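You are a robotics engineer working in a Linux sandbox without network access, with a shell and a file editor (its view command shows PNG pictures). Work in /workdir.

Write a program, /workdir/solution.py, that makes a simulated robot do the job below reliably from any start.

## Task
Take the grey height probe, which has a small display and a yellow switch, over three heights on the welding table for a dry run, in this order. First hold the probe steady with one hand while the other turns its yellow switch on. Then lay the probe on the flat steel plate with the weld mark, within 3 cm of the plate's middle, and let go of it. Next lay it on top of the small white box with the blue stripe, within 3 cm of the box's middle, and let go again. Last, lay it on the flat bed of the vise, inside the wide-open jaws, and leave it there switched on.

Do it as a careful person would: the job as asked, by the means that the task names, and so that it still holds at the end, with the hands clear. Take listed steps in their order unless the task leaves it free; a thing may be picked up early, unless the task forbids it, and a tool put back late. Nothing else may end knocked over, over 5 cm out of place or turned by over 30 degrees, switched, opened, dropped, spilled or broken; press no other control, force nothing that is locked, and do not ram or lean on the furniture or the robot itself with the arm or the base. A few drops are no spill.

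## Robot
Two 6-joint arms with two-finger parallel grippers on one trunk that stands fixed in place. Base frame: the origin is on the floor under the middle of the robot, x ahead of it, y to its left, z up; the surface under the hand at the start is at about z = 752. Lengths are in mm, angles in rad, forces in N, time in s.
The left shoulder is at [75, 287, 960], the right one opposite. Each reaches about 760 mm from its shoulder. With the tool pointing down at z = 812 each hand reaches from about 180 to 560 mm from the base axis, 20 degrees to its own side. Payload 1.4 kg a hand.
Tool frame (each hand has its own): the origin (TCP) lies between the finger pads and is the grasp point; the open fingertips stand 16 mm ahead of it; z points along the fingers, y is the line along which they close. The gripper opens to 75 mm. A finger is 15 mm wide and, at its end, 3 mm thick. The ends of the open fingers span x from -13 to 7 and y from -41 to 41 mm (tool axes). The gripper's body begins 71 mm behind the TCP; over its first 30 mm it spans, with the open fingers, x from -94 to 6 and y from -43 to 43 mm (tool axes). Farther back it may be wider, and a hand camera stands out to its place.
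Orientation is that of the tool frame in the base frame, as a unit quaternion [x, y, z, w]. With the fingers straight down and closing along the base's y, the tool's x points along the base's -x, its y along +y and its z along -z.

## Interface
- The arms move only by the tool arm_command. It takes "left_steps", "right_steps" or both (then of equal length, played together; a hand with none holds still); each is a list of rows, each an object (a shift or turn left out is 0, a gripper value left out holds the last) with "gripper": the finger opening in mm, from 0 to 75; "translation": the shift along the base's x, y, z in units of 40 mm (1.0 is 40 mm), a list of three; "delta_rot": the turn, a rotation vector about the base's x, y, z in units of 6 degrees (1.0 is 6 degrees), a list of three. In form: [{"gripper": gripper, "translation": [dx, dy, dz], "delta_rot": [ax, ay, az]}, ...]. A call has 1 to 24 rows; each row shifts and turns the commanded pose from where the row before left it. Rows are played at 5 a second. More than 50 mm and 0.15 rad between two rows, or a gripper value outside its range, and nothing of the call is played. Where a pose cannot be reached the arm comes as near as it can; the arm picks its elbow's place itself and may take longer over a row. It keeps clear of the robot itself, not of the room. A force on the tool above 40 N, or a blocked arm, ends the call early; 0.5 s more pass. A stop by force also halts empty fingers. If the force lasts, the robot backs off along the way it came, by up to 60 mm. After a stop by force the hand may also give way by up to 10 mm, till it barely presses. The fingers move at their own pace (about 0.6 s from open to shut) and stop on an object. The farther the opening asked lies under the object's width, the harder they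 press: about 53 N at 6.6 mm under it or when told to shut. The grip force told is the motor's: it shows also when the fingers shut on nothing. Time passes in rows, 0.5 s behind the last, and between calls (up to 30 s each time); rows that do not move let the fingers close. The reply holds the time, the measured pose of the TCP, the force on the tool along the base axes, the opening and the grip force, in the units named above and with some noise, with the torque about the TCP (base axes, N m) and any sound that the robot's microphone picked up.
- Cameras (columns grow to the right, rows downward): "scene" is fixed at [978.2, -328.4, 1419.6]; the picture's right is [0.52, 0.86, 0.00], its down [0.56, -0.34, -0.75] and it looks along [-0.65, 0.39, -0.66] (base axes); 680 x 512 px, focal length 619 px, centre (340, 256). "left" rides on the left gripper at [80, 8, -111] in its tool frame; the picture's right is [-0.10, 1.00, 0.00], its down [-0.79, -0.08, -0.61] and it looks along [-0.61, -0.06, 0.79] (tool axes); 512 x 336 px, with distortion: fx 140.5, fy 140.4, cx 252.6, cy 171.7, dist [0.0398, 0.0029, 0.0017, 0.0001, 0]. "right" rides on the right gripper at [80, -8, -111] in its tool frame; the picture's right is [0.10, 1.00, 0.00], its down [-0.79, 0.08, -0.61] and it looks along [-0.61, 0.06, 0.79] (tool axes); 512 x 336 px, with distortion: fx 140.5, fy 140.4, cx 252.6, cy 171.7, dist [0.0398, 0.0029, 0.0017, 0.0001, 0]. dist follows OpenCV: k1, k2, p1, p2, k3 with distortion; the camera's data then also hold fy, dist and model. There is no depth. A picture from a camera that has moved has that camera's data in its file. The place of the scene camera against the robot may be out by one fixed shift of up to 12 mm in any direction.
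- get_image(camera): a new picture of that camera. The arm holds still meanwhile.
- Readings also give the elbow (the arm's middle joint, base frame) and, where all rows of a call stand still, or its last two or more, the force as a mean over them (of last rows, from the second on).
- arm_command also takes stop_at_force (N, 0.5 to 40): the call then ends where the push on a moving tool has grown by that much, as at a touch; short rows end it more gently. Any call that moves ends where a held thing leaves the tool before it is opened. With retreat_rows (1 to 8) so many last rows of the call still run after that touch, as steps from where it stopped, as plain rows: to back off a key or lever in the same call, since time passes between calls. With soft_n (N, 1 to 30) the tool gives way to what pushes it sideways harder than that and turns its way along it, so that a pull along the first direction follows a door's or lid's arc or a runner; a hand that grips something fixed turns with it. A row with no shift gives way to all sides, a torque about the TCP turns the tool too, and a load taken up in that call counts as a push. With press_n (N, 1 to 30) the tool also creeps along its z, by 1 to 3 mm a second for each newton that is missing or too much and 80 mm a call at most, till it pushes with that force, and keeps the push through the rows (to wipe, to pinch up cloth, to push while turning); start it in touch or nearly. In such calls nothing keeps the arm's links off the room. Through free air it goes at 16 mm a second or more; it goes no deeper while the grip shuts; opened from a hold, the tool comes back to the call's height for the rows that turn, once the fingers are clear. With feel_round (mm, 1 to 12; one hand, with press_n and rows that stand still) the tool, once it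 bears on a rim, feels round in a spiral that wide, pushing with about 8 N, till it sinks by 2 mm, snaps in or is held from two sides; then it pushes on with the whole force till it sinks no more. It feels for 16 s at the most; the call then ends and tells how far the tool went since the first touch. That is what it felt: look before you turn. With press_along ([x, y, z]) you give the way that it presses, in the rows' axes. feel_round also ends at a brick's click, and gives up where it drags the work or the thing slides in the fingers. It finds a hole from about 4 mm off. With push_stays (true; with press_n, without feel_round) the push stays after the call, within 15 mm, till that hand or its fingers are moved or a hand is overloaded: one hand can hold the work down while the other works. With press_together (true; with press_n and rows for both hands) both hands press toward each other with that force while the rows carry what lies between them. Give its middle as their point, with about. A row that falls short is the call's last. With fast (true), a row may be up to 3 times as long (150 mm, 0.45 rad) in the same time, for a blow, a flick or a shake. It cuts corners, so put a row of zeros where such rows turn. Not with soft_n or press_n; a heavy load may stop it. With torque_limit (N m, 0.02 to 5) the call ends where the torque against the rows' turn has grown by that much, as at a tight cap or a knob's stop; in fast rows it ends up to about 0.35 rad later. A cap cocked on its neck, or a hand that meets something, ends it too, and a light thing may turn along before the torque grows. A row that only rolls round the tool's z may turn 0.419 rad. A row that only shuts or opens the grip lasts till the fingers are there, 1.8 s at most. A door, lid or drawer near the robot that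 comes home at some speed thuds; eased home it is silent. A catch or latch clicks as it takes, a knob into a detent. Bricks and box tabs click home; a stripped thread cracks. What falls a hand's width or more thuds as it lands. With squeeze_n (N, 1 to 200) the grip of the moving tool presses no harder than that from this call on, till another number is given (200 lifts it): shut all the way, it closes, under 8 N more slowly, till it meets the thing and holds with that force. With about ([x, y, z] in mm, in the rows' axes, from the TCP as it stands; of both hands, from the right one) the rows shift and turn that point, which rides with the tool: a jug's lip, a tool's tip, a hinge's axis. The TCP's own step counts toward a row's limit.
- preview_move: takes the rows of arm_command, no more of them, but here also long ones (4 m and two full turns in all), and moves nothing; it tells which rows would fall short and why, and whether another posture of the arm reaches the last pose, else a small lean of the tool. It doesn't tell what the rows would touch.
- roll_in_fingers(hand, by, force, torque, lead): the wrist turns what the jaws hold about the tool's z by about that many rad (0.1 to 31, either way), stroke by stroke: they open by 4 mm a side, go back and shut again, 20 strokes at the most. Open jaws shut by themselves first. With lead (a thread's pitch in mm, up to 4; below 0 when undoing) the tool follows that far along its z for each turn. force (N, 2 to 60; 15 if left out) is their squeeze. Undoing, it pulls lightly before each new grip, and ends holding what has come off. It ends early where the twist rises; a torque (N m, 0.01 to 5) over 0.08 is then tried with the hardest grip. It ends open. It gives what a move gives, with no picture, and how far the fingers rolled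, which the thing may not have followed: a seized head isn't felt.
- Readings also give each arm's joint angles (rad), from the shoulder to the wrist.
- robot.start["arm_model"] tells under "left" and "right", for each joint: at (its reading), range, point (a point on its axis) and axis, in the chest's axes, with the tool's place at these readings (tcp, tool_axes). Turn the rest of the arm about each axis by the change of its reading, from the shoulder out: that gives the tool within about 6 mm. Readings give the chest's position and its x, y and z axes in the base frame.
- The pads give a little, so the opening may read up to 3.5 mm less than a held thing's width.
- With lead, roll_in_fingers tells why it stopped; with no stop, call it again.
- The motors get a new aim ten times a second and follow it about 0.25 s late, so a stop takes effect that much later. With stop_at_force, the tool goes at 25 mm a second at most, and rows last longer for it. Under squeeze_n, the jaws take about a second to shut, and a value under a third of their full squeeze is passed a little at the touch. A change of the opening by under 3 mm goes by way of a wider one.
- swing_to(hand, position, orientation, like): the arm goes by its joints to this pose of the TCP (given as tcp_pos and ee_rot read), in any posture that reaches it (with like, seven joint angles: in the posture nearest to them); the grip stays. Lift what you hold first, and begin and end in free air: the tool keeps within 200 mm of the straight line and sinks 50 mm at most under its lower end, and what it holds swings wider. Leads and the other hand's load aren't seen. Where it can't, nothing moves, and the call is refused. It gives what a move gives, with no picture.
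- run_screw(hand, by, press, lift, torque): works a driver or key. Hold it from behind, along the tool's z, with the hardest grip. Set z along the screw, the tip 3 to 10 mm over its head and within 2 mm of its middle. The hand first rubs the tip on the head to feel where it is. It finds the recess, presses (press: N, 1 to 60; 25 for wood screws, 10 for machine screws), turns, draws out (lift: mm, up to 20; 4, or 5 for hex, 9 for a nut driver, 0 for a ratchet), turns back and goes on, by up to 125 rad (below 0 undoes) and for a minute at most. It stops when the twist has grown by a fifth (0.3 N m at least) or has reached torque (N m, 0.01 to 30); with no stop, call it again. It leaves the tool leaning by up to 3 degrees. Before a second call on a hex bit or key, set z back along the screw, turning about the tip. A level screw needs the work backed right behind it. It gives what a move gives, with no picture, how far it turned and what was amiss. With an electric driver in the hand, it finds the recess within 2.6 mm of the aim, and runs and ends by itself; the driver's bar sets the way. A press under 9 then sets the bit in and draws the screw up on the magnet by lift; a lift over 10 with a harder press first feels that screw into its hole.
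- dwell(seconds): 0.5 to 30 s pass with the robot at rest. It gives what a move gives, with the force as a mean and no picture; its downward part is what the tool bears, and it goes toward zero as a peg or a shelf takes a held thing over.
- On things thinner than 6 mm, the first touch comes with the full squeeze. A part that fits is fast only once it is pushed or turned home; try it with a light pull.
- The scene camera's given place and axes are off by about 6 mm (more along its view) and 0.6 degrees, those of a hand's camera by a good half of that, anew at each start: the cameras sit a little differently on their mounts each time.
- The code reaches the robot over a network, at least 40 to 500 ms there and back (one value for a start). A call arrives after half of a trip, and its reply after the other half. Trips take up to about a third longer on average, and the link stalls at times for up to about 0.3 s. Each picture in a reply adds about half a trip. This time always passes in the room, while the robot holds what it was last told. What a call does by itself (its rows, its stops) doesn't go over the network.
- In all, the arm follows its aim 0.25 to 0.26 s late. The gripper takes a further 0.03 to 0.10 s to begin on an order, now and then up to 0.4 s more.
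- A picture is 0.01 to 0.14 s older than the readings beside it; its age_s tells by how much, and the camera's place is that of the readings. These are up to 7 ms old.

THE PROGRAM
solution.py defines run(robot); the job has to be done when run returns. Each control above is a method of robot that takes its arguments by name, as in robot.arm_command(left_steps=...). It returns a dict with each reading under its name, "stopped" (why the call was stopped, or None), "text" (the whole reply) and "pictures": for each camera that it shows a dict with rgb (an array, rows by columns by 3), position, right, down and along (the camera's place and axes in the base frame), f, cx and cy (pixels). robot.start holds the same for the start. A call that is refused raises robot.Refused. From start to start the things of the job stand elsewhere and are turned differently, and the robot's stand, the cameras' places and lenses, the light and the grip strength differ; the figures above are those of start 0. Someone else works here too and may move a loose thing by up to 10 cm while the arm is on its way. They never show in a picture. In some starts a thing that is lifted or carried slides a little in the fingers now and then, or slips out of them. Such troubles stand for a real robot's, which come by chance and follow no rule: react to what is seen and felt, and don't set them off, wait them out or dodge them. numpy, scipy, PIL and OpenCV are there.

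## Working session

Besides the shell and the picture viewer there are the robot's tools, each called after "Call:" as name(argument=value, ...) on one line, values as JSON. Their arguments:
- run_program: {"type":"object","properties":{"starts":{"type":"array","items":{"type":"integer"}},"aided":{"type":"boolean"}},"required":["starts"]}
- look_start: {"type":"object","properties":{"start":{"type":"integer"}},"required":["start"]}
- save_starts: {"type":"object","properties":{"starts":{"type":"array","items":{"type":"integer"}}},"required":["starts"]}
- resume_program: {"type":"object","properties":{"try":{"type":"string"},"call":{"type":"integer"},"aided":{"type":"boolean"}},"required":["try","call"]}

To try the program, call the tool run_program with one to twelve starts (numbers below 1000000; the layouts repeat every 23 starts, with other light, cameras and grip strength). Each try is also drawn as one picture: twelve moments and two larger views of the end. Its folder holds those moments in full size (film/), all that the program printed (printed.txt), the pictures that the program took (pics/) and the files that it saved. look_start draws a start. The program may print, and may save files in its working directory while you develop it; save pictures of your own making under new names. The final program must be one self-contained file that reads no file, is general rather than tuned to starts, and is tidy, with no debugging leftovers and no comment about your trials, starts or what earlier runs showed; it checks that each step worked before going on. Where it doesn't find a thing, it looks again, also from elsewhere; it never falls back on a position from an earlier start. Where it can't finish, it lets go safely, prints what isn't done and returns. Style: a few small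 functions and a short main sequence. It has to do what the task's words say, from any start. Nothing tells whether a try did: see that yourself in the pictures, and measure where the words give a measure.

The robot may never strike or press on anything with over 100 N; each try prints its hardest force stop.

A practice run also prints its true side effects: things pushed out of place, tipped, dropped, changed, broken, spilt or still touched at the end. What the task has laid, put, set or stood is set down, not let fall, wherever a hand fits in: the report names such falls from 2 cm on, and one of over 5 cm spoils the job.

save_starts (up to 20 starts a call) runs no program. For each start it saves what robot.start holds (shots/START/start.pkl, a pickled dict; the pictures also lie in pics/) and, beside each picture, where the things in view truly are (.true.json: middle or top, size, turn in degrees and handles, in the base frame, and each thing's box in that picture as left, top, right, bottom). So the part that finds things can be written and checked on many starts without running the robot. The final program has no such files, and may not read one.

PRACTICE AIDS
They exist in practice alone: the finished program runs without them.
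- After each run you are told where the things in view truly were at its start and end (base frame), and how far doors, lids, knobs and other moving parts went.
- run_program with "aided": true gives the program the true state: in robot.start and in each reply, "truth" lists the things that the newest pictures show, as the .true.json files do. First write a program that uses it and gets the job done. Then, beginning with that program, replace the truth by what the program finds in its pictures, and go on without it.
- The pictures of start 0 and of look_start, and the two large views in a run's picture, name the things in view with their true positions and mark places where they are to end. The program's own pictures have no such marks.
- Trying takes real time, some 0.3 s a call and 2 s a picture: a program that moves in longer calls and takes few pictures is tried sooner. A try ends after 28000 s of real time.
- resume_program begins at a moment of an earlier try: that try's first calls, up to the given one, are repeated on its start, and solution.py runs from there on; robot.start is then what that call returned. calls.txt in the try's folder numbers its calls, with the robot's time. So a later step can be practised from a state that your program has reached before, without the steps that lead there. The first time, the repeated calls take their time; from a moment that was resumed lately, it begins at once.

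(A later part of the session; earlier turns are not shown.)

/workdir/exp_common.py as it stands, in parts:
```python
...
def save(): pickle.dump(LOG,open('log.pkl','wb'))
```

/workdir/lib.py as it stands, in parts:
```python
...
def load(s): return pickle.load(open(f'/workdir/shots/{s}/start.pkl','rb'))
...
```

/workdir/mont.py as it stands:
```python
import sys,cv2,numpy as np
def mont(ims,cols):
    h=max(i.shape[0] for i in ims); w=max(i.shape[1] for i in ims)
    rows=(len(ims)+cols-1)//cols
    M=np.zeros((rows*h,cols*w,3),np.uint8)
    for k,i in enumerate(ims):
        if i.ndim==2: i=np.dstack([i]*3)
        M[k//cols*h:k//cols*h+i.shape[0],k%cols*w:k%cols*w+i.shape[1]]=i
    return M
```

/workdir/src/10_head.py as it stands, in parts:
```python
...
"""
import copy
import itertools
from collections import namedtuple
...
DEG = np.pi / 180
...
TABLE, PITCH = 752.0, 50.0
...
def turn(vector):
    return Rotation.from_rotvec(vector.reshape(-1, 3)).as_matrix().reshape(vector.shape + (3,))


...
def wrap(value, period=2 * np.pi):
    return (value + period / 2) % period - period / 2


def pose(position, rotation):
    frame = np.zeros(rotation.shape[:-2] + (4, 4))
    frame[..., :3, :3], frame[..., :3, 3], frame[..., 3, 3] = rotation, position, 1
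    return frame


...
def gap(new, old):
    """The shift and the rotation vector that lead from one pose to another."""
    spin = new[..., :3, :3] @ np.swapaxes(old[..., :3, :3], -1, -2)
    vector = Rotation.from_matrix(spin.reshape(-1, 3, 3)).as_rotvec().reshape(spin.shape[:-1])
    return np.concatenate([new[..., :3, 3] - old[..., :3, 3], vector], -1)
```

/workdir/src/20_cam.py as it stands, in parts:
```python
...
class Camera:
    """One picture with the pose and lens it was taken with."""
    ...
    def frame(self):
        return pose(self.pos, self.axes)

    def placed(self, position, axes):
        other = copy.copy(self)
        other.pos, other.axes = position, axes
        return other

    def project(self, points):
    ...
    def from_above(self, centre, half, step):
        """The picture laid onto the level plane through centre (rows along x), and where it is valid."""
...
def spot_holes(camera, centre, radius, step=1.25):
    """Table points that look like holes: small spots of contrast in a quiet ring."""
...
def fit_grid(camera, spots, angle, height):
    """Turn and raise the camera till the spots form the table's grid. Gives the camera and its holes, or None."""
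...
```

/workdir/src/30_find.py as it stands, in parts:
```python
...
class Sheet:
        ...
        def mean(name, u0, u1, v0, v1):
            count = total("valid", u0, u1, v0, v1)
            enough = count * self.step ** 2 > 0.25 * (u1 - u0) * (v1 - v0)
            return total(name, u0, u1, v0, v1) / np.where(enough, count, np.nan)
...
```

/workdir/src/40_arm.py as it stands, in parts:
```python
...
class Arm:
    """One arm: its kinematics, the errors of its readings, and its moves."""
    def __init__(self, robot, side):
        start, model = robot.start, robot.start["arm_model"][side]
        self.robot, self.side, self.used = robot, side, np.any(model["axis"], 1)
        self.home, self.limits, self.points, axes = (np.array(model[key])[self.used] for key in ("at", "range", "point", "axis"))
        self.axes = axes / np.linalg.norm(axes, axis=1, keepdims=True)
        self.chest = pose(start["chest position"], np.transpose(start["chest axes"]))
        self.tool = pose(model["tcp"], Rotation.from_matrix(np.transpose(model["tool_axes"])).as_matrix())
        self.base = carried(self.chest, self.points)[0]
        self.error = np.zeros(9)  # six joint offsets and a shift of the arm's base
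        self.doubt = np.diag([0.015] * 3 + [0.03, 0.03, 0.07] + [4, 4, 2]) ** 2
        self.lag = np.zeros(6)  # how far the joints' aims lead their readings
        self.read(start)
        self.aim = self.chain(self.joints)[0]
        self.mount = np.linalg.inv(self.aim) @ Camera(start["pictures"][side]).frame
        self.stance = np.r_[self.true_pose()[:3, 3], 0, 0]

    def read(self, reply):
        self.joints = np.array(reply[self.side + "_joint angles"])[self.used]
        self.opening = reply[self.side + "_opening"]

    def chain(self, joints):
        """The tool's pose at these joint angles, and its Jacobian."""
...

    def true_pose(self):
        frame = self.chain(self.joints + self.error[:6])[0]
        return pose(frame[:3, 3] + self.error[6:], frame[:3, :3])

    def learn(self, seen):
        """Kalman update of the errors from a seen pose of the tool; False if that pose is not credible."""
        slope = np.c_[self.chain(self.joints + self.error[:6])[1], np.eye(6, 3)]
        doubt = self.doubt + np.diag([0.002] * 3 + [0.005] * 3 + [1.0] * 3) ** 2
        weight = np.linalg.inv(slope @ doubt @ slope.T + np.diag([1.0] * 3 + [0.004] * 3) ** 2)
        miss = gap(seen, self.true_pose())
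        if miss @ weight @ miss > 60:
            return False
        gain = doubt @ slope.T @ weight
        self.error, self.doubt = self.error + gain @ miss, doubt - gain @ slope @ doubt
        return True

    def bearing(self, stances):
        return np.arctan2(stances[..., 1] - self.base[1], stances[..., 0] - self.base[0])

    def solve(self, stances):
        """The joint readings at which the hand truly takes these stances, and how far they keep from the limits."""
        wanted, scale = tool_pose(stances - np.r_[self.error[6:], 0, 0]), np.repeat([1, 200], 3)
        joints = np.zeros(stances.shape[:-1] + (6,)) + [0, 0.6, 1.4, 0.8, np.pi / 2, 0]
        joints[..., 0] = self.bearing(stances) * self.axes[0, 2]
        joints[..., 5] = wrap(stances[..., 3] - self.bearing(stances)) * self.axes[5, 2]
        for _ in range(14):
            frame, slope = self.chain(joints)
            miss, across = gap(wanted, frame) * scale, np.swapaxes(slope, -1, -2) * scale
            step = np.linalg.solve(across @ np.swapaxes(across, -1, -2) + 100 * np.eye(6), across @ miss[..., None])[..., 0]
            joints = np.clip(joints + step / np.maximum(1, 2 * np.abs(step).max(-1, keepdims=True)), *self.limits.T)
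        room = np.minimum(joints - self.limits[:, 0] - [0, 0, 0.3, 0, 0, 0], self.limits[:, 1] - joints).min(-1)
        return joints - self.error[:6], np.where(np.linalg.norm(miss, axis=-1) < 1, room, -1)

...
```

```bash
cd /workdir; python3 - <<'E'
s=open('/workdir/src/20_cam.py').read()
s=s.replace('''    def placed(self, position, axes):
        other = copy.copy(self)
        other.pos, other.axes = position, axes
        return other
''','''    def placed(self, position, axes):
        other = copy.copy(self)
        other.pos, other.axes = position, axes
        return other
''')
open('/workdir/src/20_cam.py','w').write(s)
s=open('/workdir/src/40_arm.py').read()
s=s.replace('''        self.mount = np.linalg.inv(self.aim) @ Camera(start["pictures"][side]).frame
''','')
open('/workdir/src/40_arm.py','w').write(s)
E
cat > tmp/t_g.py <<'E'
import sys,time; sys.path.insert(0,'/workdir')
import lib
exec(''.join(open(f'/workdir/src/{n}.py').read() for n in ['10_head','20_cam','30_find','40_arm']))
np.set_printoptions(precision=1,suppress=True,linewidth=200)
class R: pass
E=[]
for s in range(100):
    r=R(); r.start=lib.load(s); o=f'{s}'
    c=Camera(r.start['pictures']['scene']); c2,h=fit_grid(c,spot_holes(c,np.array([500,0,0.]),600),2*DEG,24)
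    o+=f' scene {len(h)} {wrap(h[0]-[23,20],50)}'
    for side in ['left','right']:
        a=Arm(r,side); c=Camera(r.start['pictures'][side]); sp=spot_holes(c,c.pos+[170,0,0],380)
        f=fit_grid(c,sp,9*DEG,12)
        if f is None: o+=f' | {side} NONE {len(sp)}'; continue
        seen=f[0].frame@np.linalg.inv(c.frame)@a.aim
        g=gap(seen,a.aim); g[:2]=wrap(g[:2]+[23,20]-f[1][0],50); seen[:2,3]=a.aim[:2,3]+g[:2]
        ok=a.learn(seen); E.append(np.r_[g[:3],g[3:]/DEG,a.error[:6]/DEG,a.error[6:]])
        o+=f' | {side} {len(f[1])}/{len(sp)} {g[:3]} {g[3:]/DEG} {ok}'
    if s<12 or 'NONE' in o or 'False' in o: print(o)
E=np.array(E); print(E.mean(0),E.std(0),np.abs(E).max(0),sep='\n')
E
time OMP_NUM_THREADS=1 python3 tmp/t_g.py
```

```text
0 scene 125 [1.1 1.3] | left 55/114 [ 4.5 11.3 -8.1] [3.9 3.2 0.1] True | right 59/128 [-0.8  2.1 -6.6] [-0.3 -1.3  3.1] True
1 scene 200 [-1.8 -1.8] | left 39/93 [ 1.6  8.4 -4.5] [ 0.9 -1.4 -2.3] True | right 82/144 [ 3.2 -3.9 -0. ] [-2.1  2.  -1.9] True
2 scene 92 [-2.4  8.4] | left 70/129 [-0.6 -3.6 -4.6] [-2.3 -1.6  1.3] True | right 65/148 [  5.5   4.2 -10.5] [-0.7 -1.6 -2.5] True
3 scene 172 [ -1.3 -10.8] | left NONE 56 | right NONE 111
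4 scene 111 [-1.4 -6.9] | left 62/113 [-1.3 -1.  -0.9] [ 2.6 -1.6 -7.5] True | right 39/116 [  4.9 -12.    1.1] [-4.   1.3  0.3] True
5 scene 176 [3.7 0.6] | left 40/116 [-11.3   5.1  -0.3] [-0.7 -0.3  0.5] True | right 70/141 [-2.   3.2 -1. ] [ 3.   0.2 -0.2] True
6 scene 151 [-0.8 -0.5] | left 34/88 [ 9.3 -2.3  2.3] [-2.4  3.  -2.5] True | right 81/128 [-1.6 -2.9 -3.7] [-1.5  0.   4.6] True
7 scene 123 [-6.8  1.2] | left 39/121 [ 6.  -2.4 -1.5] [-4.6 -1.5  0.5] True | right 64/131 [ 4.1  5.3 -5.3] [ 0.1 -0.8  2.9] True
8 scene 187 [-2.9  1.3] | left 90/153 [ 1.9  4.2 -3.9] [ 1.   3.2 -2.7] True | right 46/123 [-0.1  6.1  1.7] [-1.2 -3.9 -1.1] True
9 scene 190 [ 0.4 -0.6] | left NONE 89 | right 63/143 [-0.6 -0.3  3.2] [0.8 0.1 0.2] True
10 scene 160 [ 1.7 -6.7] | left 88/157 [-1.   5.3  4.4] [1.1 2.3 1.9] True | right 58/133 [-5.2  3.2 -1.4] [ 1.2  0.5 -1.1] True
11 scene 167 [-2.9 -4.3] | left NONE 117 | right 45/102 [-1.5 -1.9  2.8] [-1.   0.4  0.9] True
13 scene 175 [1.4 3.1] | left NONE 69 | right 54/111 [-3.2  8.2 -4.2] [ 1.3 -3.7  5.2] True
15 scene 188 [-1. -1.] | left NONE 61 | right 71/137 [ 4.2  7.1 -3.8] [-1.  -2.3 -1.3] True
26 scene 86 [-6.9 -1.9] | left 27/84 [-5.1  1.3 -5.2] [-0.7 -5.   2.3] True | right NONE 128
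31 scene 232 [-1.7 -3.9] | left 59/115 [  9.2 -11.9  -0.1] [-3.3  1.1 -3.4] True | right NONE 149
33 scene 194 [ 0.7 -5.9] | left NONE 72 | right 76/153 [-2.8 -1.6 -7.4] [ 0.8 -0.1 -1.2] True
42 scene 117 [-4.  -6.7] | left NONE 108 | right 71/121 [ 4.1  0.5 -5.4] [ 3.7  0.8 -0.5] True
45 scene 166 [-3.5 -4.4] | left NONE 57 | right 33/83 [ 1.1 -9.   0.9] [-3.8  1.5  0.7] True
48 scene 168 [-7.9 -0.7] | left NONE 95 | right 46/145 [ 3.8 -1.3 -3.8] [ 0.3 -0.9 -2.4] True
60 scene 155 [-5.8 -4.4] | left NONE 91 | right 48/121 [-0.5  1.4  4.2] [ 0.6 -0.5  2.8] True
61 scene 157 [-2.8  4.6] | left NONE 102 | right 87/163 [-1.   4.8  4.6] [-0.9 -2.1 -1.3] True
72 scene 85 [1.9 1. ] | left NONE 52 | right 43/95 [-4.4 -0.7  1.2] [-0.4  2.6 -1.1] True
73 scene 135 [ 4.2 -2.5] | left NONE 71 | right 48/123 [ 7.5 -8.3 -4.7] [-4.1  1.4  0.1] True
80 scene 138 [-11.2  -4.2] | left NONE 79 | right 39/96 [ 0.2 -5.4 -4. ] [-0.7  0.2  0.7] True
88 scene 122 [-4.4 -4.6] | left 57/127 [ 1.2  6.2 -3.2] [2.1 1.8 1.5] True | right NONE 109
91 scene 154 [-1.  -0.4] | left NONE 70 | right 50/108 [ 4.  -9.1 -7.5] [-3.9  1.2  0.7] True
95 scene 169 [-1.7  0. ] | left NONE 41 | right 51/134 [-2.9  4.3  0. ] [ 0.5  2.5 -0.6] True
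96 scene 216 [0.9 1.5] | left NONE 76 | right 44/97 [ 8.9 -7.8 -5.8] [-4.6  1.3  0.9] True
[-0.1  0.8 -2.3 -0.4  0.2  0.3 -0.   0.3  0.2  0.1 -0.  -0.6  0.1  1.  -0.2]
[3.9 5.7 4.  2.  2.2 2.4 0.7 0.8 0.4 2.  1.5 2.1 5.5 2.1 1.4]
[12.2 18.7 14.   5.   5.5  7.5  2.3  2.1  1.2  4.4  4.4  6.6 16.   6.5  4.2]
real	1m13.891s
user	1m5.860s
sys	0m6.741s
```

```bash
cd /workdir; cat >> tmp/t_g.py <<'E'
np.save('/workdir/tmp/E.npy',E)
E
OMP_NUM_THREADS=1 python3 tmp/t_g.py >/dev/null; python3 - <<'E'
import numpy as np
np.set_printoptions(precision=2,suppress=True,linewidth=200)
E=np.load('/workdir/tmp/E.npy'); X=np.radians(E[:,3:6]); Y=E[:,:3]
A=np.linalg.lstsq(np.c_[X,np.ones(len(X))],Y,rcond=None)[0]; print(A.T); print((Y-np.c_[X,np.ones(len(X))]@A).std(0))
print(np.corrcoef(E[:,:6].T))
E
```

```text
[[-11.65  17.51  -2.01  -0.24]
 [118.54 -16.79   9.43   1.57]
 [-10.21   7.98 -18.55  -2.24]]
[3.79 3.93 3.94]
[[ 1.   -0.16 -0.46 -0.1   0.18 -0.02]
 [-0.16  1.   -0.11  0.71 -0.12 -0.  ]
 [-0.46 -0.11  1.   -0.07  0.09 -0.19]
 [-0.1   0.71 -0.07  1.   -0.01 -0.11]
 [ 0.18 -0.12  0.09 -0.01  1.   -0.05]
 [-0.02 -0.   -0.19 -0.11 -0.05  1.  ]]
```

```bash
cd /workdir; cat > tmp/t_k.py <<'E'
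import sys,time,pickle; sys.path.insert(0,'/workdir')
import lib
exec(''.join(open(f'/workdir/src/{n}.py').read() for n in ['10_head','20_cam','30_find','40_arm']))
np.set_printoptions(precision=1,suppress=True,linewidth=200)
class R: pass
LOG=pickle.load(open('/workdir/runs/003_start4/log.pkl','rb'))
r=R(); r.start=lib.load(4)
c=Camera(r.start['pictures']['scene']); c2,h=fit_grid(c,spot_holes(c,np.array([500,0,0.]),600),2*DEG,24); phase=h[0]
for side in ['left','right']:
    a=Arm(r,side); a.doubt=np.diag([0.015,0.02,0.03,0.035,0.035,0.05,5,5,2])**2
    first=True
    for tag,cam,im,mv in [('start',side,r.start,r.start)]+LOG:
        if cam!=side: continue
        a.read(mv); c=Camera(im['pictures'][side]); to=np.linalg.inv(a.chain(a.joints)[0])@c.frame
        F=a.true_pose()@to; c=c.placed(F[:3,3],F[:3,:3])
        sp=spot_holes(c,a.true_pose()[:3,3],350)
        f=fit_grid(c,sp,9*DEG if first else 2.5*DEG,12 if first else 8)
        if f is None: print(tag,'NONE',len(sp)); continue
        first=False
        seen=f[0].frame@np.linalg.inv(to); T=a.true_pose()
        g=gap(seen,T); g[:2]=wrap(g[:2]+phase-f[1][0],50); seen[:2,3]=T[:2,3]+g[:2]
        ok=a.learn(seen)
        print(side,T[:3,3],tag,f'{len(f[1])}/{len(sp)}',g[:3],g[3:]/DEG,ok,a.error[:6]/DEG,a.error[6:])
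E
time OMP_NUM_THREADS=1 python3 tmp/t_k.py
```

```text
left [ 292.7  165.6 1025.9] start 56/94 [-2.5 -7.5 -1. ] [ 2.6 -1.6 -7.5] True [ 2.   0.2 -0.2 -0.3  2.9 -5.4] [-3.2 -9.6  0.1]
left [395.  188.  950.9]  65/107 [-0.2 -0.3  1.3] [ 0.1  0.4 -0.2] True [ 2.1 -0.  -0.1  0.   2.9 -5.5] [ -1.7 -10.2   0.2]
left [400.9 187.9 886.7]  61/106 [-0.6 -0.1  0.9] [-0.  -0.  -0.1] True [ 2.1 -0.1  0.  -0.   2.8 -5.6] [ -1.8 -10.4   0.7]
left [400.3 187.8 835.1]  53/100 [0.3 0.2 0.4] [-0.   0.1 -0. ] True [ 2.1 -0.1  0.   0.1  2.8 -5.6] [ -1.5 -10.3   0.7]
left [393.7 190.7 877. ]  66/101 [ 0.   0.  -0.9] [-0.  -0.4 -0. ] True [ 2.1 -0.1  0.1 -0.1  2.9 -5.6] [ -2.  -10.3   0.4]
left [445.  187.3 882.9]  60/110 [0.2 1.  0. ] [-0.   0.1  0. ] True [ 2.  -0.1  0.1 -0.1  2.8 -5.7] [ -1.8 -10.3   0.4]
left [398.9 193.  877.7]  54/111 [1.1 1.2 0.3] [0.  0.5 0.3] True [ 1.9 -0.  -0.   0.2  2.8 -5.6] [-0.5 -9.5  0.7]
left [396.7 143.5 883.9]  64/104 [ 1.7 -0.3  0.3] [ 0.  -0.2  0.1] True [ 1.9 -0.1 -0.   0.   2.9 -5.6] [ -0.1 -10.2   0.8]
left [399.4 190.7 878. ]  61/105 [-2.1 -0.7 -0.6] [-0.1 -0.  -0.2] True [ 1.8 -0.1  0.1  0.   2.8 -5.8] [ -1.1 -11.    0.5]
left [397.8 189.9 879.9]  55/78 [-1.   0.9  0.3] [0.5 0.2 0.2] True [ 1.5 -0.1  0.1  0.2  3.  -6.1] [ -2.1 -13.1   1. ]
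left [395.2 191.2 882.9]  62/103 [ 0.6 -2.1  0. ] [-0.2 -0.4 -0.1] True [ 1.5 -0.2  0.2 -0.1  2.9 -6.2] [ -2.2 -14.1   0.9]
left [401.4 189.3 881.4]  46/96 [-1.6  4.5 -0.9] [0.1 0.1 0.3] True [ 1.4 -0.2  0.2  0.   3.1 -6.1] [ -2.8 -12.3   0.4]
left [396.  191.9 880.8]  58/107 [ 0.8 -3.4  0.6] [-0.3 -0.1 -0.3] True [ 1.5 -0.2  0.3 -0.1  2.8 -6.1] [ -2.3 -13.3   0.7]
left [605.1 122.1 906.4]  52/86 [ 0.4  3.3 -1.6] [0.6 0.6 0.6] True [ 1.1 -0.3  0.5  0.2  3.1 -6.4] [ -1.8 -16.    0.9]
left [606.9 124.1 869.9]  45/74 [-0.2 -1.5  1.2] [0.3 0.2 0.4] True [ 1.1 -0.4  0.6  0.3  3.4 -6.2] [ -1.2 -17.3   1.3]
left [606.7 123.2 841.6]  42/76 [0.1 1.2 0.2] [-0.2  0.3 -0.3] True [ 1.1 -0.4  0.6  0.5  3.1 -6.3] [ -0.8 -16.6   1.6]
left [603.9 125.6 890.6]  54/84 [ 0.  -0.2 -0.8] [0.2 0.1 0.2] True [ 1.1 -0.4  0.7  0.5  3.2 -6.2] [ -0.5 -17.    1.6]
left [351.9  93.5 879.6]  46/84 [-0.3  0.4  0.1] [-0.5 -0.7 -0.5] True [ 1.2 -0.6  1.  -0.1  3.2 -6.4] [ -0.9 -15.5   1.4]
left [349.9  93.6 879.5]  57/92 [-0.9 -0.1 -0.4] [-0.3 -0.4 -0. ] True [ 1.3 -0.7  1.1 -0.4  3.2 -6.4] [ -1.6 -15.1   1. ]
left [349.9  93.8 879.3]  49/89 [ 0.1  0.2 -0.3] [-0.1 -0.2  0. ] True [ 1.3 -0.8  1.1 -0.5  3.2 -6.3] [ -1.8 -14.9   0.8]
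right [ 254.6 -101.3 1026. ] start 36/95 [  2.7 -18.7   0.6] [-4.   1.2  0.3] True [-0.7  0.4 -0.1  3.1  2.3 -1. ] [ 5.2 -2.2  1. ]
right [350.8 -69.1 953.9]  51/98 [1.4 2.  1.7] [0.  0.5 0.1] True [-0.6 -0.   0.2  3.4  2.1 -1. ] [ 8.6 -0.1  0.8]
right [355.7 -66.7 888.3]  49/95 [-0.1 -0.8  1. ] [-0.1  0.3  0.1] True [-0.7 -0.1  0.2  3.6  2.  -1.2] [9.  0.2 1.1]
 NONE 94
 NONE 86
 NONE 77
 NONE 80
real	0m4.466s
user	0m3.909s
sys	0m0.355s
```

```bash
cd /workdir; cat > tmp/t_k2.py <<'E'
exec(open('/workdir/tmp/t_k.py').read())
from mont import mont
ims=[]
for tag,cam,im,mv in LOG:
    if cam!='right': continue
    a.read(mv); c=Camera(im['pictures'][side]); to=np.linalg.inv(a.chain(a.joints)[0])@c.frame
    F=a.true_pose()@to; c=c.placed(F[:3,3],F[:3,:3]); ctr=a.true_pose()[:3,3]
    sp=spot_holes(c,ctr,350)
    top,v=c.from_above(np.r_[ctr[:2],TABLE],280,1.25); top=top[:,:,::-1].copy()*v[...,None]
    for p in (sp[:,:2]-ctr[:2])/1.25+280: cv2.circle(top,(int(p[1]),int(p[0])),8,(0,0,255),1)
    ims.append(top[::-1,::-1].copy())
cv2.imwrite('/workdir/tmp/a.png',mont(ims,3))
E
OMP_NUM_THREADS=1 python3 tmp/t_k2.py >/dev/null
```

```text
(no output)
```

View /workdir/tmp/a.png

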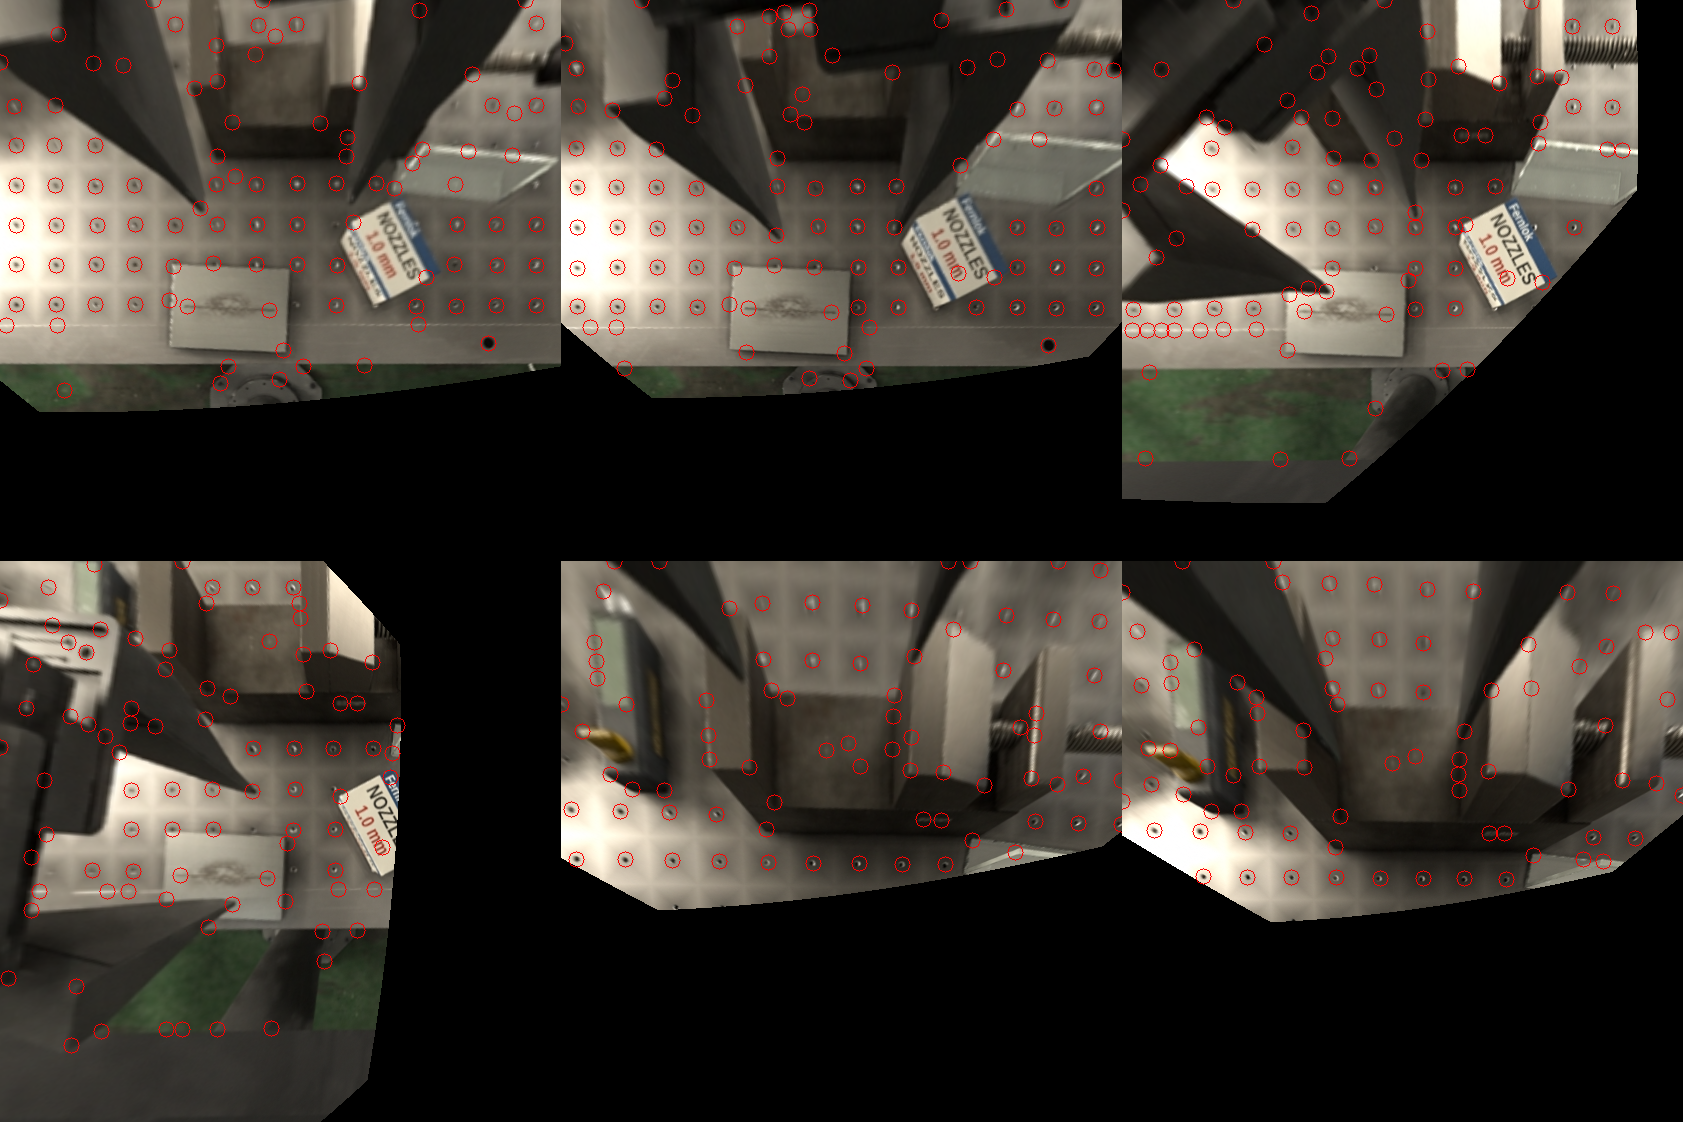

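```bash
cd /workdir; cat > tmp/t_s.py <<'E'
import sys,time,pickle; sys.path.insert(0,'/workdir')
import lib
exec(''.join(open(f'/workdir/src/{n}.py').read() for n in ['10_head','20_cam','30_find','40_arm']))
np.set_printoptions(precision=2,suppress=True,linewidth=200)
def feats(camera, centre, radius, step=1.25):
    half = int(radius / step)
    rgb, valid = camera.from_above(np.r_[centre[:2], TABLE], half, step)
    grey = cv2.cvtColor(rgb, cv2.COLOR_RGB2GRAY)
    level = cv2.medianBlur(grey, 13).astype(np.float32)
    contrast = np.abs(grey - level) / (level + 25)
    spot = cv2.GaussianBlur(contrast, (0, 0), 2.6 / step)
    ring = (np.abs(np.hypot(*np.mgrid[-12:13, -12:13]) * step - 12) < 3).astype(np.float32); ring/=ring.sum()
    q=cv2.filter2D(contrast, -1, ring)
    lg=np.log(grey+np.float32(25)); sd=np.sqrt(np.maximum(cv2.filter2D(lg*lg,-1,ring)-cv2.filter2D(lg,-1,ring)**2,0))
    found = (spot>0.015) & (spot == cv2.dilate(spot, np.ones((17, 17)))) & (cv2.erode(valid, np.ones((7, 7))) > 0)
    return (np.argwhere(found) - half) * step + centre[:2], np.c_[spot[found],q[found],sd[found],level[found]]
D={'scene':[],'hand':[]}
for s in range(30):
    st=lib.load(s)
    for n in ['scene','left','right']:
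        c=Camera(st['pictures'][n]); ctr,rad=(np.array([500,0,0.]),600) if n=='scene' else (c.pos+[170,0,0],380)
        f=fit_grid(c,spot_holes(c,ctr,rad),2*DEG if n=='scene' else 9*DEG,24 if n=='scene' else 12)
        if f is None: continue
        P,F=feats(f[0],ctr,rad); ok=np.hypot(*wrap(P-f[1][0],50).T)<3.5
        D['scene' if n=='scene' else 'hand'].append(np.c_[F,ok])
for k,v in D.items():
    v=np.vstack(v); ok=v[:,-1]>0; n=len(D[k])
    for lo,a,b in [(0.025,4,0),(0.025,4,0.5),(0.025,4,0.75),(0.025,4,1),(0.025,3,0.75),(0.025,3,1),(0.025,0,1),(0.025,0,1.3),(0.02,3,0.75),(0.035,3,0.75),(0.035,4,0.75)]:
        m=(v[:,0]>lo)&(v[:,0]>a*v[:,1])&(v[:,0]>b*v[:,2]); print(k,lo,a,b,'true %.1f false %.1f'%((m&ok).sum()/n,(m&~ok).sum()/n))
E
OMP_NUM_THREADS=1 python3 tmp/t_s.py
```

```text
scene 0.025 4 0 true 142.6 false 108.3
scene 0.025 4 0.5 true 142.0 false 94.1
scene 0.025 4 0.75 true 140.9 false 78.2
scene 0.025 4 1 true 140.0 false 61.8
scene 0.025 3 0.75 true 142.8 false 133.3
scene 0.025 3 1 true 141.3 false 101.1
scene 0.025 0 1 true 142.3 false 147.2
scene 0.025 0 1.3 true 139.5 false 88.1
scene 0.02 3 0.75 true 142.9 false 135.9
scene 0.035 3 0.75 true 142.7 false 126.0
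scene 0.035 4 0.75 true 140.9 false 76.6
hand 0.025 4 0 true 58.1 false 64.4
hand 0.025 4 0.5 true 56.6 false 46.0
hand 0.025 4 0.75 true 55.5 false 36.9
hand 0.025 4 1 true 54.2 false 29.6
hand 0.025 3 0.75 true 59.7 false 56.7
hand 0.025 3 1 true 57.8 false 42.7
hand 0.025 0 1 true 59.1 false 58.2
hand 0.025 0 1.3 true 56.4 false 35.3
hand 0.02 3 0.75 true 59.8 false 57.9
hand 0.035 3 0.75 true 59.7 false 54.1
hand 0.035 4 0.75 true 55.4 false 36.1
```

```bash
cd /workdir; cat > src/20_cam.py <<'E'
# ---------------------------------------------------------------- cameras

class Camera:
    """One picture with the pose and lens it was taken with."""

    def __init__(self, picture):
        self.rgb = np.ascontiguousarray(picture["rgb"])
        self.clear = np.ones(self.rgb.shape[:2], np.uint8)
        self.pos = np.array(picture["position"], float)
        self.axes = Rotation.from_matrix(np.array([picture[k] for k in ("right", "down", "along")]).T).as_matrix()
        self.focal = np.array([picture["f"], picture.get("fy", picture["f"])])
        self.centre = np.array([picture["cx"], picture["cy"]]) - 0.5
        self.dist = np.array(picture.get("dist", np.zeros(5)), float)

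    def move(self, change, pivot):
        """Shift the camera by change[:3] and turn it about the pivot by change[3:]."""
        spin = turn(change[3:])
        self.pos, self.axes = pivot + change[:3] + spin @ (self.pos - pivot), spin @ self.axes

    def project(self, points):
        local = (points - self.pos) @ self.axes
        x, y = np.moveaxis(np.clip(local[..., :2] / np.maximum(local[..., 2:], 1e-6), -4, 4), -1, 0)
        k1, k2, p1, p2, _ = self.dist
        r2 = x * x + y * y
        gain = 1 + k1 * r2 + k2 * r2 * r2 + 2 * p1 * y + 2 * p2 * x
        return np.stack([x * gain + p2 * r2, y * gain + p1 * r2], -1) * self.focal + self.centre

    def from_above(self, centre, half, step):
        """The picture laid onto the level plane through centre (rows along x), and where it is valid."""
        line = np.arange(-half, half + 1) * step
        points = np.stack(np.broadcast_arrays(line[:, None], line[None], 0.0), -1) + centre
        where = self.project(points).astype(np.float32)
        return (cv2.remap(self.rgb, where, None, cv2.INTER_LINEAR, borderMode=cv2.BORDER_REPLICATE),
                cv2.remap(self.clear, where, None, cv2.INTER_NEAREST))


def spot_holes(camera, centre, radius, step=1.25):
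    """Table points that look like holes: small spots of contrast in an even ring."""
    half = int(radius / step)
    rgb, valid = camera.from_above(np.r_[centre[:2], TABLE], half, step)
    grey = cv2.cvtColor(rgb, cv2.COLOR_RGB2GRAY)
    light = np.log(grey + np.float32(25))
    contrast = np.abs(light - np.log(cv2.medianBlur(grey, 13) + np.float32(25)))
    spot = cv2.GaussianBlur(contrast, (0, 0), 2.6 / step)
    ring = (np.abs(np.hypot(*np.mgrid[-12:13, -12:13]) * step - 12) < 3).astype(np.float32)
    busy, mean, square = (cv2.filter2D(image, -1, ring / ring.sum()) for image in (contrast, light, light * light))
    even = (spot > np.maximum(0.025, 4 * busy)) & (spot * spot > 1.3 * (square - mean * mean))
    found = even & (spot == cv2.dilate(spot, np.ones((17, 17)))) & (cv2.erode(valid, np.ones((7, 7))) > 0)
    return np.c_[(np.argwhere(found) - half) * step + centre[:2], np.full(found.sum(), TABLE)]


def fit_grid(camera, spots, pivot, corner, angle, height):
    """The camera move that puts the spots on the grid through corner, its covariance, and those holes; or None."""
    def on_table(change):
        spin = turn(change[..., 3:])
        eye = (pivot + change[..., :3] + spin @ (camera.pos - pivot))[..., None, :]
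        rays = (spots - camera.pos) @ np.swapaxes(spin, -1, -2)
        return eye[..., :2] - rays[..., :2] / rays[..., 2:] * (eye[..., 2:] - TABLE) - corner

    tries = np.array(list(itertools.product([0], [0], np.linspace(-height, height, 7), *[np.linspace(-angle, angle, 11)] * 3)))
    waves = np.exp(-2j * np.pi / PITCH * on_table(tries)).sum(1)
    best = np.abs(waves).sum(1).argmax()
    change = np.r_[np.angle(waves[best]) * PITCH / (2 * np.pi), tries[best, 2:]]
    for limit in (8, 5, 3.5):
        nodes = np.round(on_table(change) / PITCH) * PITCH
        good = np.hypot(*(on_table(change) - nodes).T) < limit
        if good.sum() < 10 + 0.1 * len(spots):
            return None
        fit = least_squares(lambda x: (on_table(x) - nodes)[good].ravel(), change, loss="soft_l1", x_scale=[1] * 3 + [0.01] * 3)
        change = fit.x
    return change, np.linalg.pinv(fit.jac.T @ fit.jac), nodes[good] + corner


E
python3 - <<'E'
s=open('/workdir/src/10_head.py').read().replace("import copy\n","")
open('/workdir/src/10_head.py','w').write(s)
s=open('/workdir/src/40_arm.py').read()
s=s.replace('''        self.error = np.zeros(9)  # six joint offsets and a shift of the arm's base
        self.doubt = np.diag([0.015] * 3 + [0.03, 0.03, 0.07] + [4, 4, 2]) ** 2
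''','''        self.error = np.zeros(12)  # six joint offsets, a shift of the arm's base and one of its camera
        self.doubt = np.diag([0.015, 0.02, 0.03, 0.035, 0.035, 0.05, 5, 5, 2, 2, 2, 2]) ** 2
''')
a=s.index("    def true_pose"); b=s.index("    def bearing")
s=s[:a]+'''    def true_pose(self):
        frame = self.chain(self.joints + self.error[:6])[0]
        return pose(frame[:3, 3] + self.error[6:9], frame[:3, :3])

    def place_camera(self, camera):
        """Move a camera from where the readings put it to where it is reckoned to be."""
        read, true = self.chain(self.joints)[0], self.true_pose()
        camera.move(gap(true, read) + np.r_[true[:3, :3] @ self.error[9:], 0, 0, 0], read[:3, 3])

    def learn(self, miss, noise):
        """Kalman update of the errors from how far the hand's camera was off; False if that is not credible."""
        frame, slope = self.chain(self.joints + self.error[:6])
        slope = np.c_[slope, np.eye(6, 3), np.eye(6, 3) @ frame[:3, :3]]
        doubt = self.doubt + np.diag([0.001] * 3 + [0.004] * 3 + [0.7] * 3 + [0] * 3) ** 2
        weight = np.linalg.inv(slope @ doubt @ slope.T + 4 * noise + np.diag([0.5] * 3 + [0.003] * 3) ** 2)
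        if miss @ weight @ miss > 60:
            return False
        gain = doubt @ slope.T @ weight
        self.error, self.doubt = self.error + gain @ miss, doubt - gain @ slope @ doubt
        return True

'''+s[b:]
s=s.replace("np.r_[self.error[6:], 0, 0]","np.r_[self.error[6:9], 0, 0]")
open('/workdir/src/40_arm.py','w').write(s)
E
cat > tmp/t_k.py <<'E'
import sys,time,pickle; sys.path.insert(0,'/workdir')
import lib
exec(''.join(open(f'/workdir/src/{n}.py').read() for n in ['10_head','20_cam','30_find','40_arm']))
np.set_printoptions(precision=1,suppress=True,linewidth=200)
class R: pass
LOG=pickle.load(open('/workdir/runs/003_start4/log.pkl','rb'))
r=R(); r.start=lib.load(4)
c=Camera(r.start['pictures']['scene']); ch,_,h=fit_grid(c,spot_holes(c,np.array([500,0,0.]),600),c.pos,0,2*DEG,24); phase=-ch[:2]
print(phase%50,len(h))
for side in ['left','right']:
    a=Arm(r,side)
    first=True
    for tag,cam,im,mv in [('start',side,r.start,r.start)]+LOG:
        if cam!=side: continue
        a.read(mv); c=Camera(im['pictures'][side]); a.place_camera(c); T=a.true_pose()
        sp=spot_holes(c,T[:3,3],350); t=time.time()
        f=fit_grid(c,sp,T[:3,3],phase,9*DEG if first else 2.5*DEG,12 if first else 8)
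        if f is None: print(tag,'NONE',len(sp)); continue
        first=False; g=f[0]; sd=np.sqrt(np.diag(f[1]))
        ok=a.learn(g,f[1])
        print(side,T[:3,3],tag,f'{len(f[2])}/{len(sp)}',g[:3],g[3:]/DEG,ok,a.error[:6]/DEG,a.error[6:],'sd',sd[:3],sd[3:]/DEG)
E
time OMP_NUM_THREADS=1 python3 tmp/t_k.py
```

```text
[22.6 13.5] 106
left [ 292.7  165.6 1025.9] start 50/66 [-1.2 -7.4 -0.8] [ 2.6 -1.5 -7.5] True [ 1.8  0.2 -0.3 -0.2  2.7 -5.8] [-1.9 -8.   0.1  0.3 -1.3 -0.1] sd [0.7 0.9 0.6] [0.1 0.1 0.1]
left [396.8 191.1 951.1]  59/74 [-0.8 -1.3  0.8] [ 0.1  0.3 -0. ] True [ 1.9  0.1 -0.1 -0.   2.8 -5.7] [-1.4 -8.6  0.3  0.1 -1.4 -0.2] sd [0.5 0.6 0.3] [0.1 0.1 0.1]
left [402.  190.4 886.3]  54/76 [-0.5 -0.7  1. ] [ 0.1 -0.  -0.1] True [ 1.9 -0.1  0.1 -0.1  2.8 -5.7] [-1.  -9.   0.7 -0.  -1.5 -0.3] sd [0.4 0.4 0.3] [0.1 0.1 0.1]
left [401.4 190.  834.7]  48/63 [ 0.5 -0.4  0.5] [0.1 0.2 0. ] True [ 1.9 -0.1  0.   0.1  2.8 -5.7] [-0.6 -9.3  0.7 -0.1 -1.5 -0.2] sd [0.3 0.3 0.2] [0.1 0.1 0.1]
left [394.9 192.6 876.8]  58/73 [ 0.2 -0.3 -0.7] [ 0.1 -0.3 -0.1] True [ 2.  -0.1  0.1 -0.2  2.9 -5.7] [-0.8 -9.3  0.6 -0.1 -1.5 -0.3] sd [0.3 0.4 0.3] [0.1 0.1 0.1]
left [446.3 189.1 882.8]  55/88 [-0.3  0.9  0.1] [-0.   0.1  0.1] True [ 1.9 -0.1  0.1 -0.1  2.9 -5.8] [-1.1 -9.5  0.6 -0.1 -1.6 -0.3] sd [0.3 0.4 0.3] [0.1 0.1 0.1]
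left [399.9 194.7 877.7]  47/84 [1.3 1.4 0.1] [0.  0.6 0.3] True [ 1.9 -0.1  0.   0.   2.9 -5.6] [-0.4 -8.4  0.5 -0.1 -1.5 -0.3] sd [0.5 0.4 0.3] [0.1 0.2 0.1]
left [397.5 145.  883.7]  54/78 [ 1.9 -0.2  0.2] [ 0.  -0.1  0.1] True [ 1.7 -0.1  0.1 -0.1  3.  -5.7] [ 0.1 -9.3  0.6 -0.1 -1.6 -0.2] sd [0.4 0.4 0.2] [0.1 0.1 0.1]
left [400.1 192.5 877.8]  55/73 [-1.6 -0.8 -0.2] [-0.1  0.2 -0.2] True [ 1.7 -0.2  0.2 -0.   2.9 -5.9] [ -0.4 -10.3   0.5  -0.1  -1.7  -0.2] sd [0.3 0.4 0.3] [0.1 0.1 0.1]
left [398.6 191.8 879.9]  52/57 [-0.4  0.9  0.4] [0.5 0.3 0.1] True [ 1.4 -0.1  0.2  0.2  3.  -6.2] [ -1.1 -11.9   0.7  -0.4  -1.9  -0.2] sd [0.3 0.4 0.3] [0.1 0.1 0.1]
left [396.1 193.3 882.9]  56/74 [ 0.4 -1.9  0.1] [-0.2 -0.4 -0. ] True [ 1.3 -0.3  0.3 -0.1  2.9 -6.3] [ -0.9 -13.1   0.7  -0.3  -2.   -0.3] sd [0.3 0.4 0.3] [0.1 0.1 0.1]
left [402.5 191.7 881.3]  41/59 [-0.8  4.2 -1.2] [ 0.1 -0.1  0.2] True [ 1.3 -0.1  0.2 -0.1  3.1 -6.2] [ -0.1 -10.9   0.8   1.1  -3.2  -0.6] sd [0.4 0.4 0.4] [0.1 0.1 0.1]
left [399.5 194.1 880.7]  49/78 [ 1.5 -2.1  0.4] [-0.3  0.6 -0.2] True [ 1.3  0.   0.2 -0.   2.7 -6.3] [  1.7 -11.1   1.2   1.5  -3.7  -0.9] sd [0.3 0.3 0.2] [0.1 0.1 0.1]
left [609.5 126.6 904.6]  49/66 [-0.7  2.4  0.5] [0.5 0.3 0.6] True [ 0.9  0.   0.2  0.2  3.  -6.6] [  0.6 -13.3   0.8   1.3  -3.9  -1.1] sd [0.4 0.5 0.5] [0.1 0.1 0.1]
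left [610.7 128.4 869.3]  40/55 [-0.9 -1.4  2.2] [0.3 0.2 0.4] True [ 0.9 -0.1  0.3  0.4  3.2 -6.5] [  0.7 -13.8   1.2   1.   -3.8  -1. ] sd [0.4 0.5 0.4] [0.1 0.1 0.1]
left [610.1 128.  841.2]  32/43 [-0.5  0.5  0.8] [-0.2  0.3 -0.1] True [ 0.9 -0.2  0.3  0.5  3.  -6.5] [  0.7 -13.5   1.6   0.8  -3.8  -0.9] sd [0.4 0.4 0.3] [0.  0.1 0.1]
left [606.8 129.8 890.4]  48/62 [-0.1  0.  -0.5] [0.1 0.2 0.1] True [ 0.9 -0.2  0.3  0.6  3.1 -6.4] [  0.9 -13.6   1.5   0.8  -3.8  -0.9] sd [0.4 0.5 0.5] [0.1 0.1 0.1]
left [354.9  96.8 879.8]  40/56 [ 1.1 -1.3 -0.7] [-0.2 -0.7 -0.2] True [ 0.9 -0.1  0.2  0.3  3.2 -6.6] [  0.2 -14.4   1.2   0.8  -3.7  -0.9] sd [0.4 0.6 0.5] [0.1 0.1 0.1]
left [354.1  95.3 879.7]  49/60 [-0.9  1.  -1.4] [-0.3 -0.6 -0.2] True [ 0.9 -0.2  0.3  0.   3.2 -6.6] [ -0.4 -13.4   0.8   0.8  -4.1  -0.8] sd [0.3 0.5 0.4] [0.1 0.1 0.1]
left [354.3  96.2 879.3]  40/53 [ 0.3  0.1 -0.2] [ 0. -0. -0.] True [ 0.9 -0.2  0.3 -0.   3.2 -6.6] [ -0.2 -13.4   0.6   0.8  -4.1  -0.8] sd [0.4 0.6 0.4] [0.1 0.1 0.1]
right [ 254.6 -101.3 1026. ] start 31/60 [  5.2 -18.5   1.3] [-4.   1.4  0.3] True [-0.7  0.3  0.1  2.8  2.3 -1. ] [ 4.6 -2.7  0.8 -0.7 -0.4 -0.7] sd [1.2 1.2 0.7] [0.1 0.2 0.1]
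right [350.6 -69.3 953. ]  47/60 [2.3 3.3 1.9] [-0.1  0.7  0.1] True [-0.5  0.3  0.   3.5  2.1 -0.9] [ 8.8 -0.5  1.  -1.4 -0.2 -0.9] sd [0.4 0.6 0.3] [0.1 0.1 0.1]
right [355.8 -66.2 887.4]  39/53 [-0.3 -0.8  1.1] [-0.   0.3  0.1] True [-0.6  0.2  0.2  3.6  2.  -1. ] [ 9.1 -0.4  1.4 -1.4 -0.2 -1. ] sd [0.4 0.5 0.2] [0.1 0.1 0.1]
right [354.7 -69.5 885.3]  22/41 [ 1.5 -0.1 -0.7] [-0.5 -0.  -0.7] True [-0.6  0.3  0.1  3.7  2.2 -0.7] [10.1  0.2  1.2 -0.4 -0.7 -1. ] sd [0.6 0.7 0.8] [0.1 0.2 0.1]
right [355.5 -69.5 879.6]  20/44 [ 1.8 -0.1 -1.4] [0.1 0.1 0.2] True [-0.7  0.3  0.   3.7  2.2 -0.9] [10.6  0.8  0.8  0.  -1.3 -1. ] sd [0.5 0.7 0.8] [0.2 0.1 0.1]
 NONE 43
right [544.2 -60.1 862.5]  25/35 [-14.1   0.2 -14.6] [-0.8  3.3  0.6] False [-0.7  0.3  0.   3.7  2.2 -0.9] [10.6  0.8  0.8  0.  -1.3 -1. ] sd [0.4 0.5 0.3] [0.1 0.1 0.1]
real	0m4.977s
user	0m4.818s
sys	0m0.180s
```

```bash
cd /workdir; cat > tmp/t_k3.py <<'E'
exec(open('/workdir/tmp/t_k.py').read().split("for side in")[0])
for tag,cam,im,mv in LOG:
    if cam=='scene': continue
    a=Arm(r,cam); a.read(mv); c=Camera(im['pictures'][cam]); T=a.chain(a.joints)[0]
    print(cam,tag,mv['time'],im['taken'],im['pictures'][cam]['age_s'],(np.linalg.inv(T)@pose(c.pos,c.axes))[:3,3],(a.joints*1000).astype(int))
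print(LOG[-2][3]['text']); print(LOG[-3][3]['text'])
E
OMP_NUM_THREADS=1 python3 tmp/t_k3.py; tail -12 runs/003_start4/calls.txt
```

```text
[22.6 13.5] 106
left  1.6  0.037 [  80.6    8.1 -109.4] [ 264  476 1346 1314 1576  260]
left  8.0  0.052 [  81.     7.7 -109.6] [ 260  525 1532 1070 1578  257]
left  9.2  0.031 [  81.2    8.  -109.2] [ 260  593 1644  892 1578  257]
left  10.4  0.044 [  80.8    7.4 -109.4] [ 258  532 1569 1051 1578  257]
left  11.5  0.036 [  80.8    7.7 -109.2] [ 232  710 1251 1173 1578  232]
left  12.7  0.029 [  81.     8.1 -109.5] [ 250  543 1546 1059 1576  246]
left  13.9  0.031 [  80.9    7.5 -109.7] [ 370  576 1466 1093 1576  367]
left  15.0  0.024 [  80.5    7.9 -109.7] [ 258  552 1534 1073 1576  258]
left  16.8  0.036 [  81.3    7.5 -109.9] [ 325  122 2150  377 1724  284]
left  18.6  0.038 [  80.6    8.  -109.5] [ 258  518 1562 1056 1574  258]
left  20.6  0.04 [  81.     7.5 -109.3] [ 328  529 1559 1056 1573 -361]
left  22.5  0.052 [  80.8    7.7 -109.8] [ 260  532 1548 1063 1573  250]
left  25.1  0.053 [  82.     7.8 -109.9] [ 318  869  960  717 1745  267]
left  26.5  0.022 [  81.3    7.3 -109.8] [ 319  890 1063  588 1745  267]
left  27.4  0.035 [  82.     7.3 -110. ] [ 319  918 1129  494 1745  267]
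left  28.8  0.047 [  80.9    6.9 -110.7] [ 319  904  946  726 1749  267]
left  31.4  0.026 [  80.8    7.9 -109.4] [ 597  377 1770  820 1592   79]
left  33.7  0.031 [  80.8    8.  -109.5] [ 599  375 1773  824 1588   77]
left  35.7  0.022 [  80.9    7.2 -109.6] [ 597  375 1773  824 1587   75]
right  39.7  0.038 [  80.1   -7.7 -111.7] [ 646  574 1189 1374 1573  648]
right  41.1  0.04 [  81.    -8.4 -111.7] [ 642  604 1407 1117 1574  644]
right  43.1  0.052 [  80.8   -7.7 -111.6] [ 707  639 1368 1126 1574   17]
right  45.1  0.054 [  80.7   -8.1 -111.4] [ 777  630 1412 1117 1571 -607]
right  48.5  0.022 [  79.5   -8.6 -113.8] [ 522 1126  311 1288 1768  447]
right  49.8  0.034 [  79.9   -7.9 -112.3] [ 518 1063  677 1056 1768  445]
time: 49.8
left_tcp_pos: [298.3, 298.2, 946.1]
left_ee_rot: [0.0, 1.0, 0.001, -0.005]
left_force: [2.8, 0.2, -2.8]
left_wrist_torque: [0.01, -0.09, 0.03]
left_opening: 74.7
left_finger_force: 0.1
left_joint angles: [0.007, 0.058, 0.0, 1.902, 1.192, 1.573, 0.007]
left_elbow: [94.7, 301.5, 1225.3]
right_tcp_pos: [541.4, -41.3, 865.6]
right_ee_rot: [-0.019, 0.98, -0.007, 0.196]
right_force: [13.7, 8.0, 0.2]
right_wrist_torque: [0.0, 0.11, 0.04]
right_opening: 75.1
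right_finger_force: 0.1
right_joint angles: [0.518, 1.063, 0.0, 0.677, 1.056, 1.768, 0.445]
right_elbow: [277.4, -175.0, 1088.6]
right joints allow a turn about the tool's z of: [1.571, -2.618]
chest position: [0.1, 0.1, 960.1]
chest axes: [[1.0, 0.0, 0.0], [0.0, 1.0, 0.0], [0.0, 0.0, 1.0]]
time: 48.5
left_tcp_pos: [298.3, 298.9, 945.4]
left_ee_rot: [0.0, 1.0, 0.001, -0.006]
left_force: [0.7, -0.1, -2.1]
left_wrist_torque: [0.03, -0.03, 0.01]
left_opening: 74.7
left_finger_force: 0.1
left_joint angles: [0.005, 0.061, 0.0, 1.902, 1.19, 1.573, 0.005]
left_elbow: [95.3, 299.7, 1223.3]
right_tcp_pos: [547.3, -36.1, 929.3]
right_ee_rot: [-0.016, 0.974, 0.01, 0.226]
right_force: [-3.3, -1.6, -0.5]
right_wrist_torque: [0.06, 0.0, 0.04]
right_opening: 75.1
right_finger_force: 0.1
right_joint angles: [0.522, 1.126, 0.0, 0.311, 1.288, 1.768, 0.447]
right_elbow: [283.6, -170.4, 1075.1]
right hand out of reach, approached as far as the arm can: row 13 (row 13: the arm can't take that pose from this posture; short by 5.0 mm and 0.035 rad)
right joints allow a turn about the tool's z of: [0.175, 0.0]
chest position: [0.1, 0.1, 960.1]
chest axes: [[1.0, 0.0, 0.0], [0.0, 1.0, 0.0], [0.0, 0.0, 1.0]]
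46 39.8 s get_image
47 41.1 s arm_command
48 41.2 s get_image
49 43.1 s arm_command
50 43.2 s get_image
51 45.1 s arm_command
52 45.2 s get_image
53 48.5 s arm_command
54 48.6 s get_image
55 49.8 s arm_command
56 49.9 s get_image
57 50.0 s get_image
```

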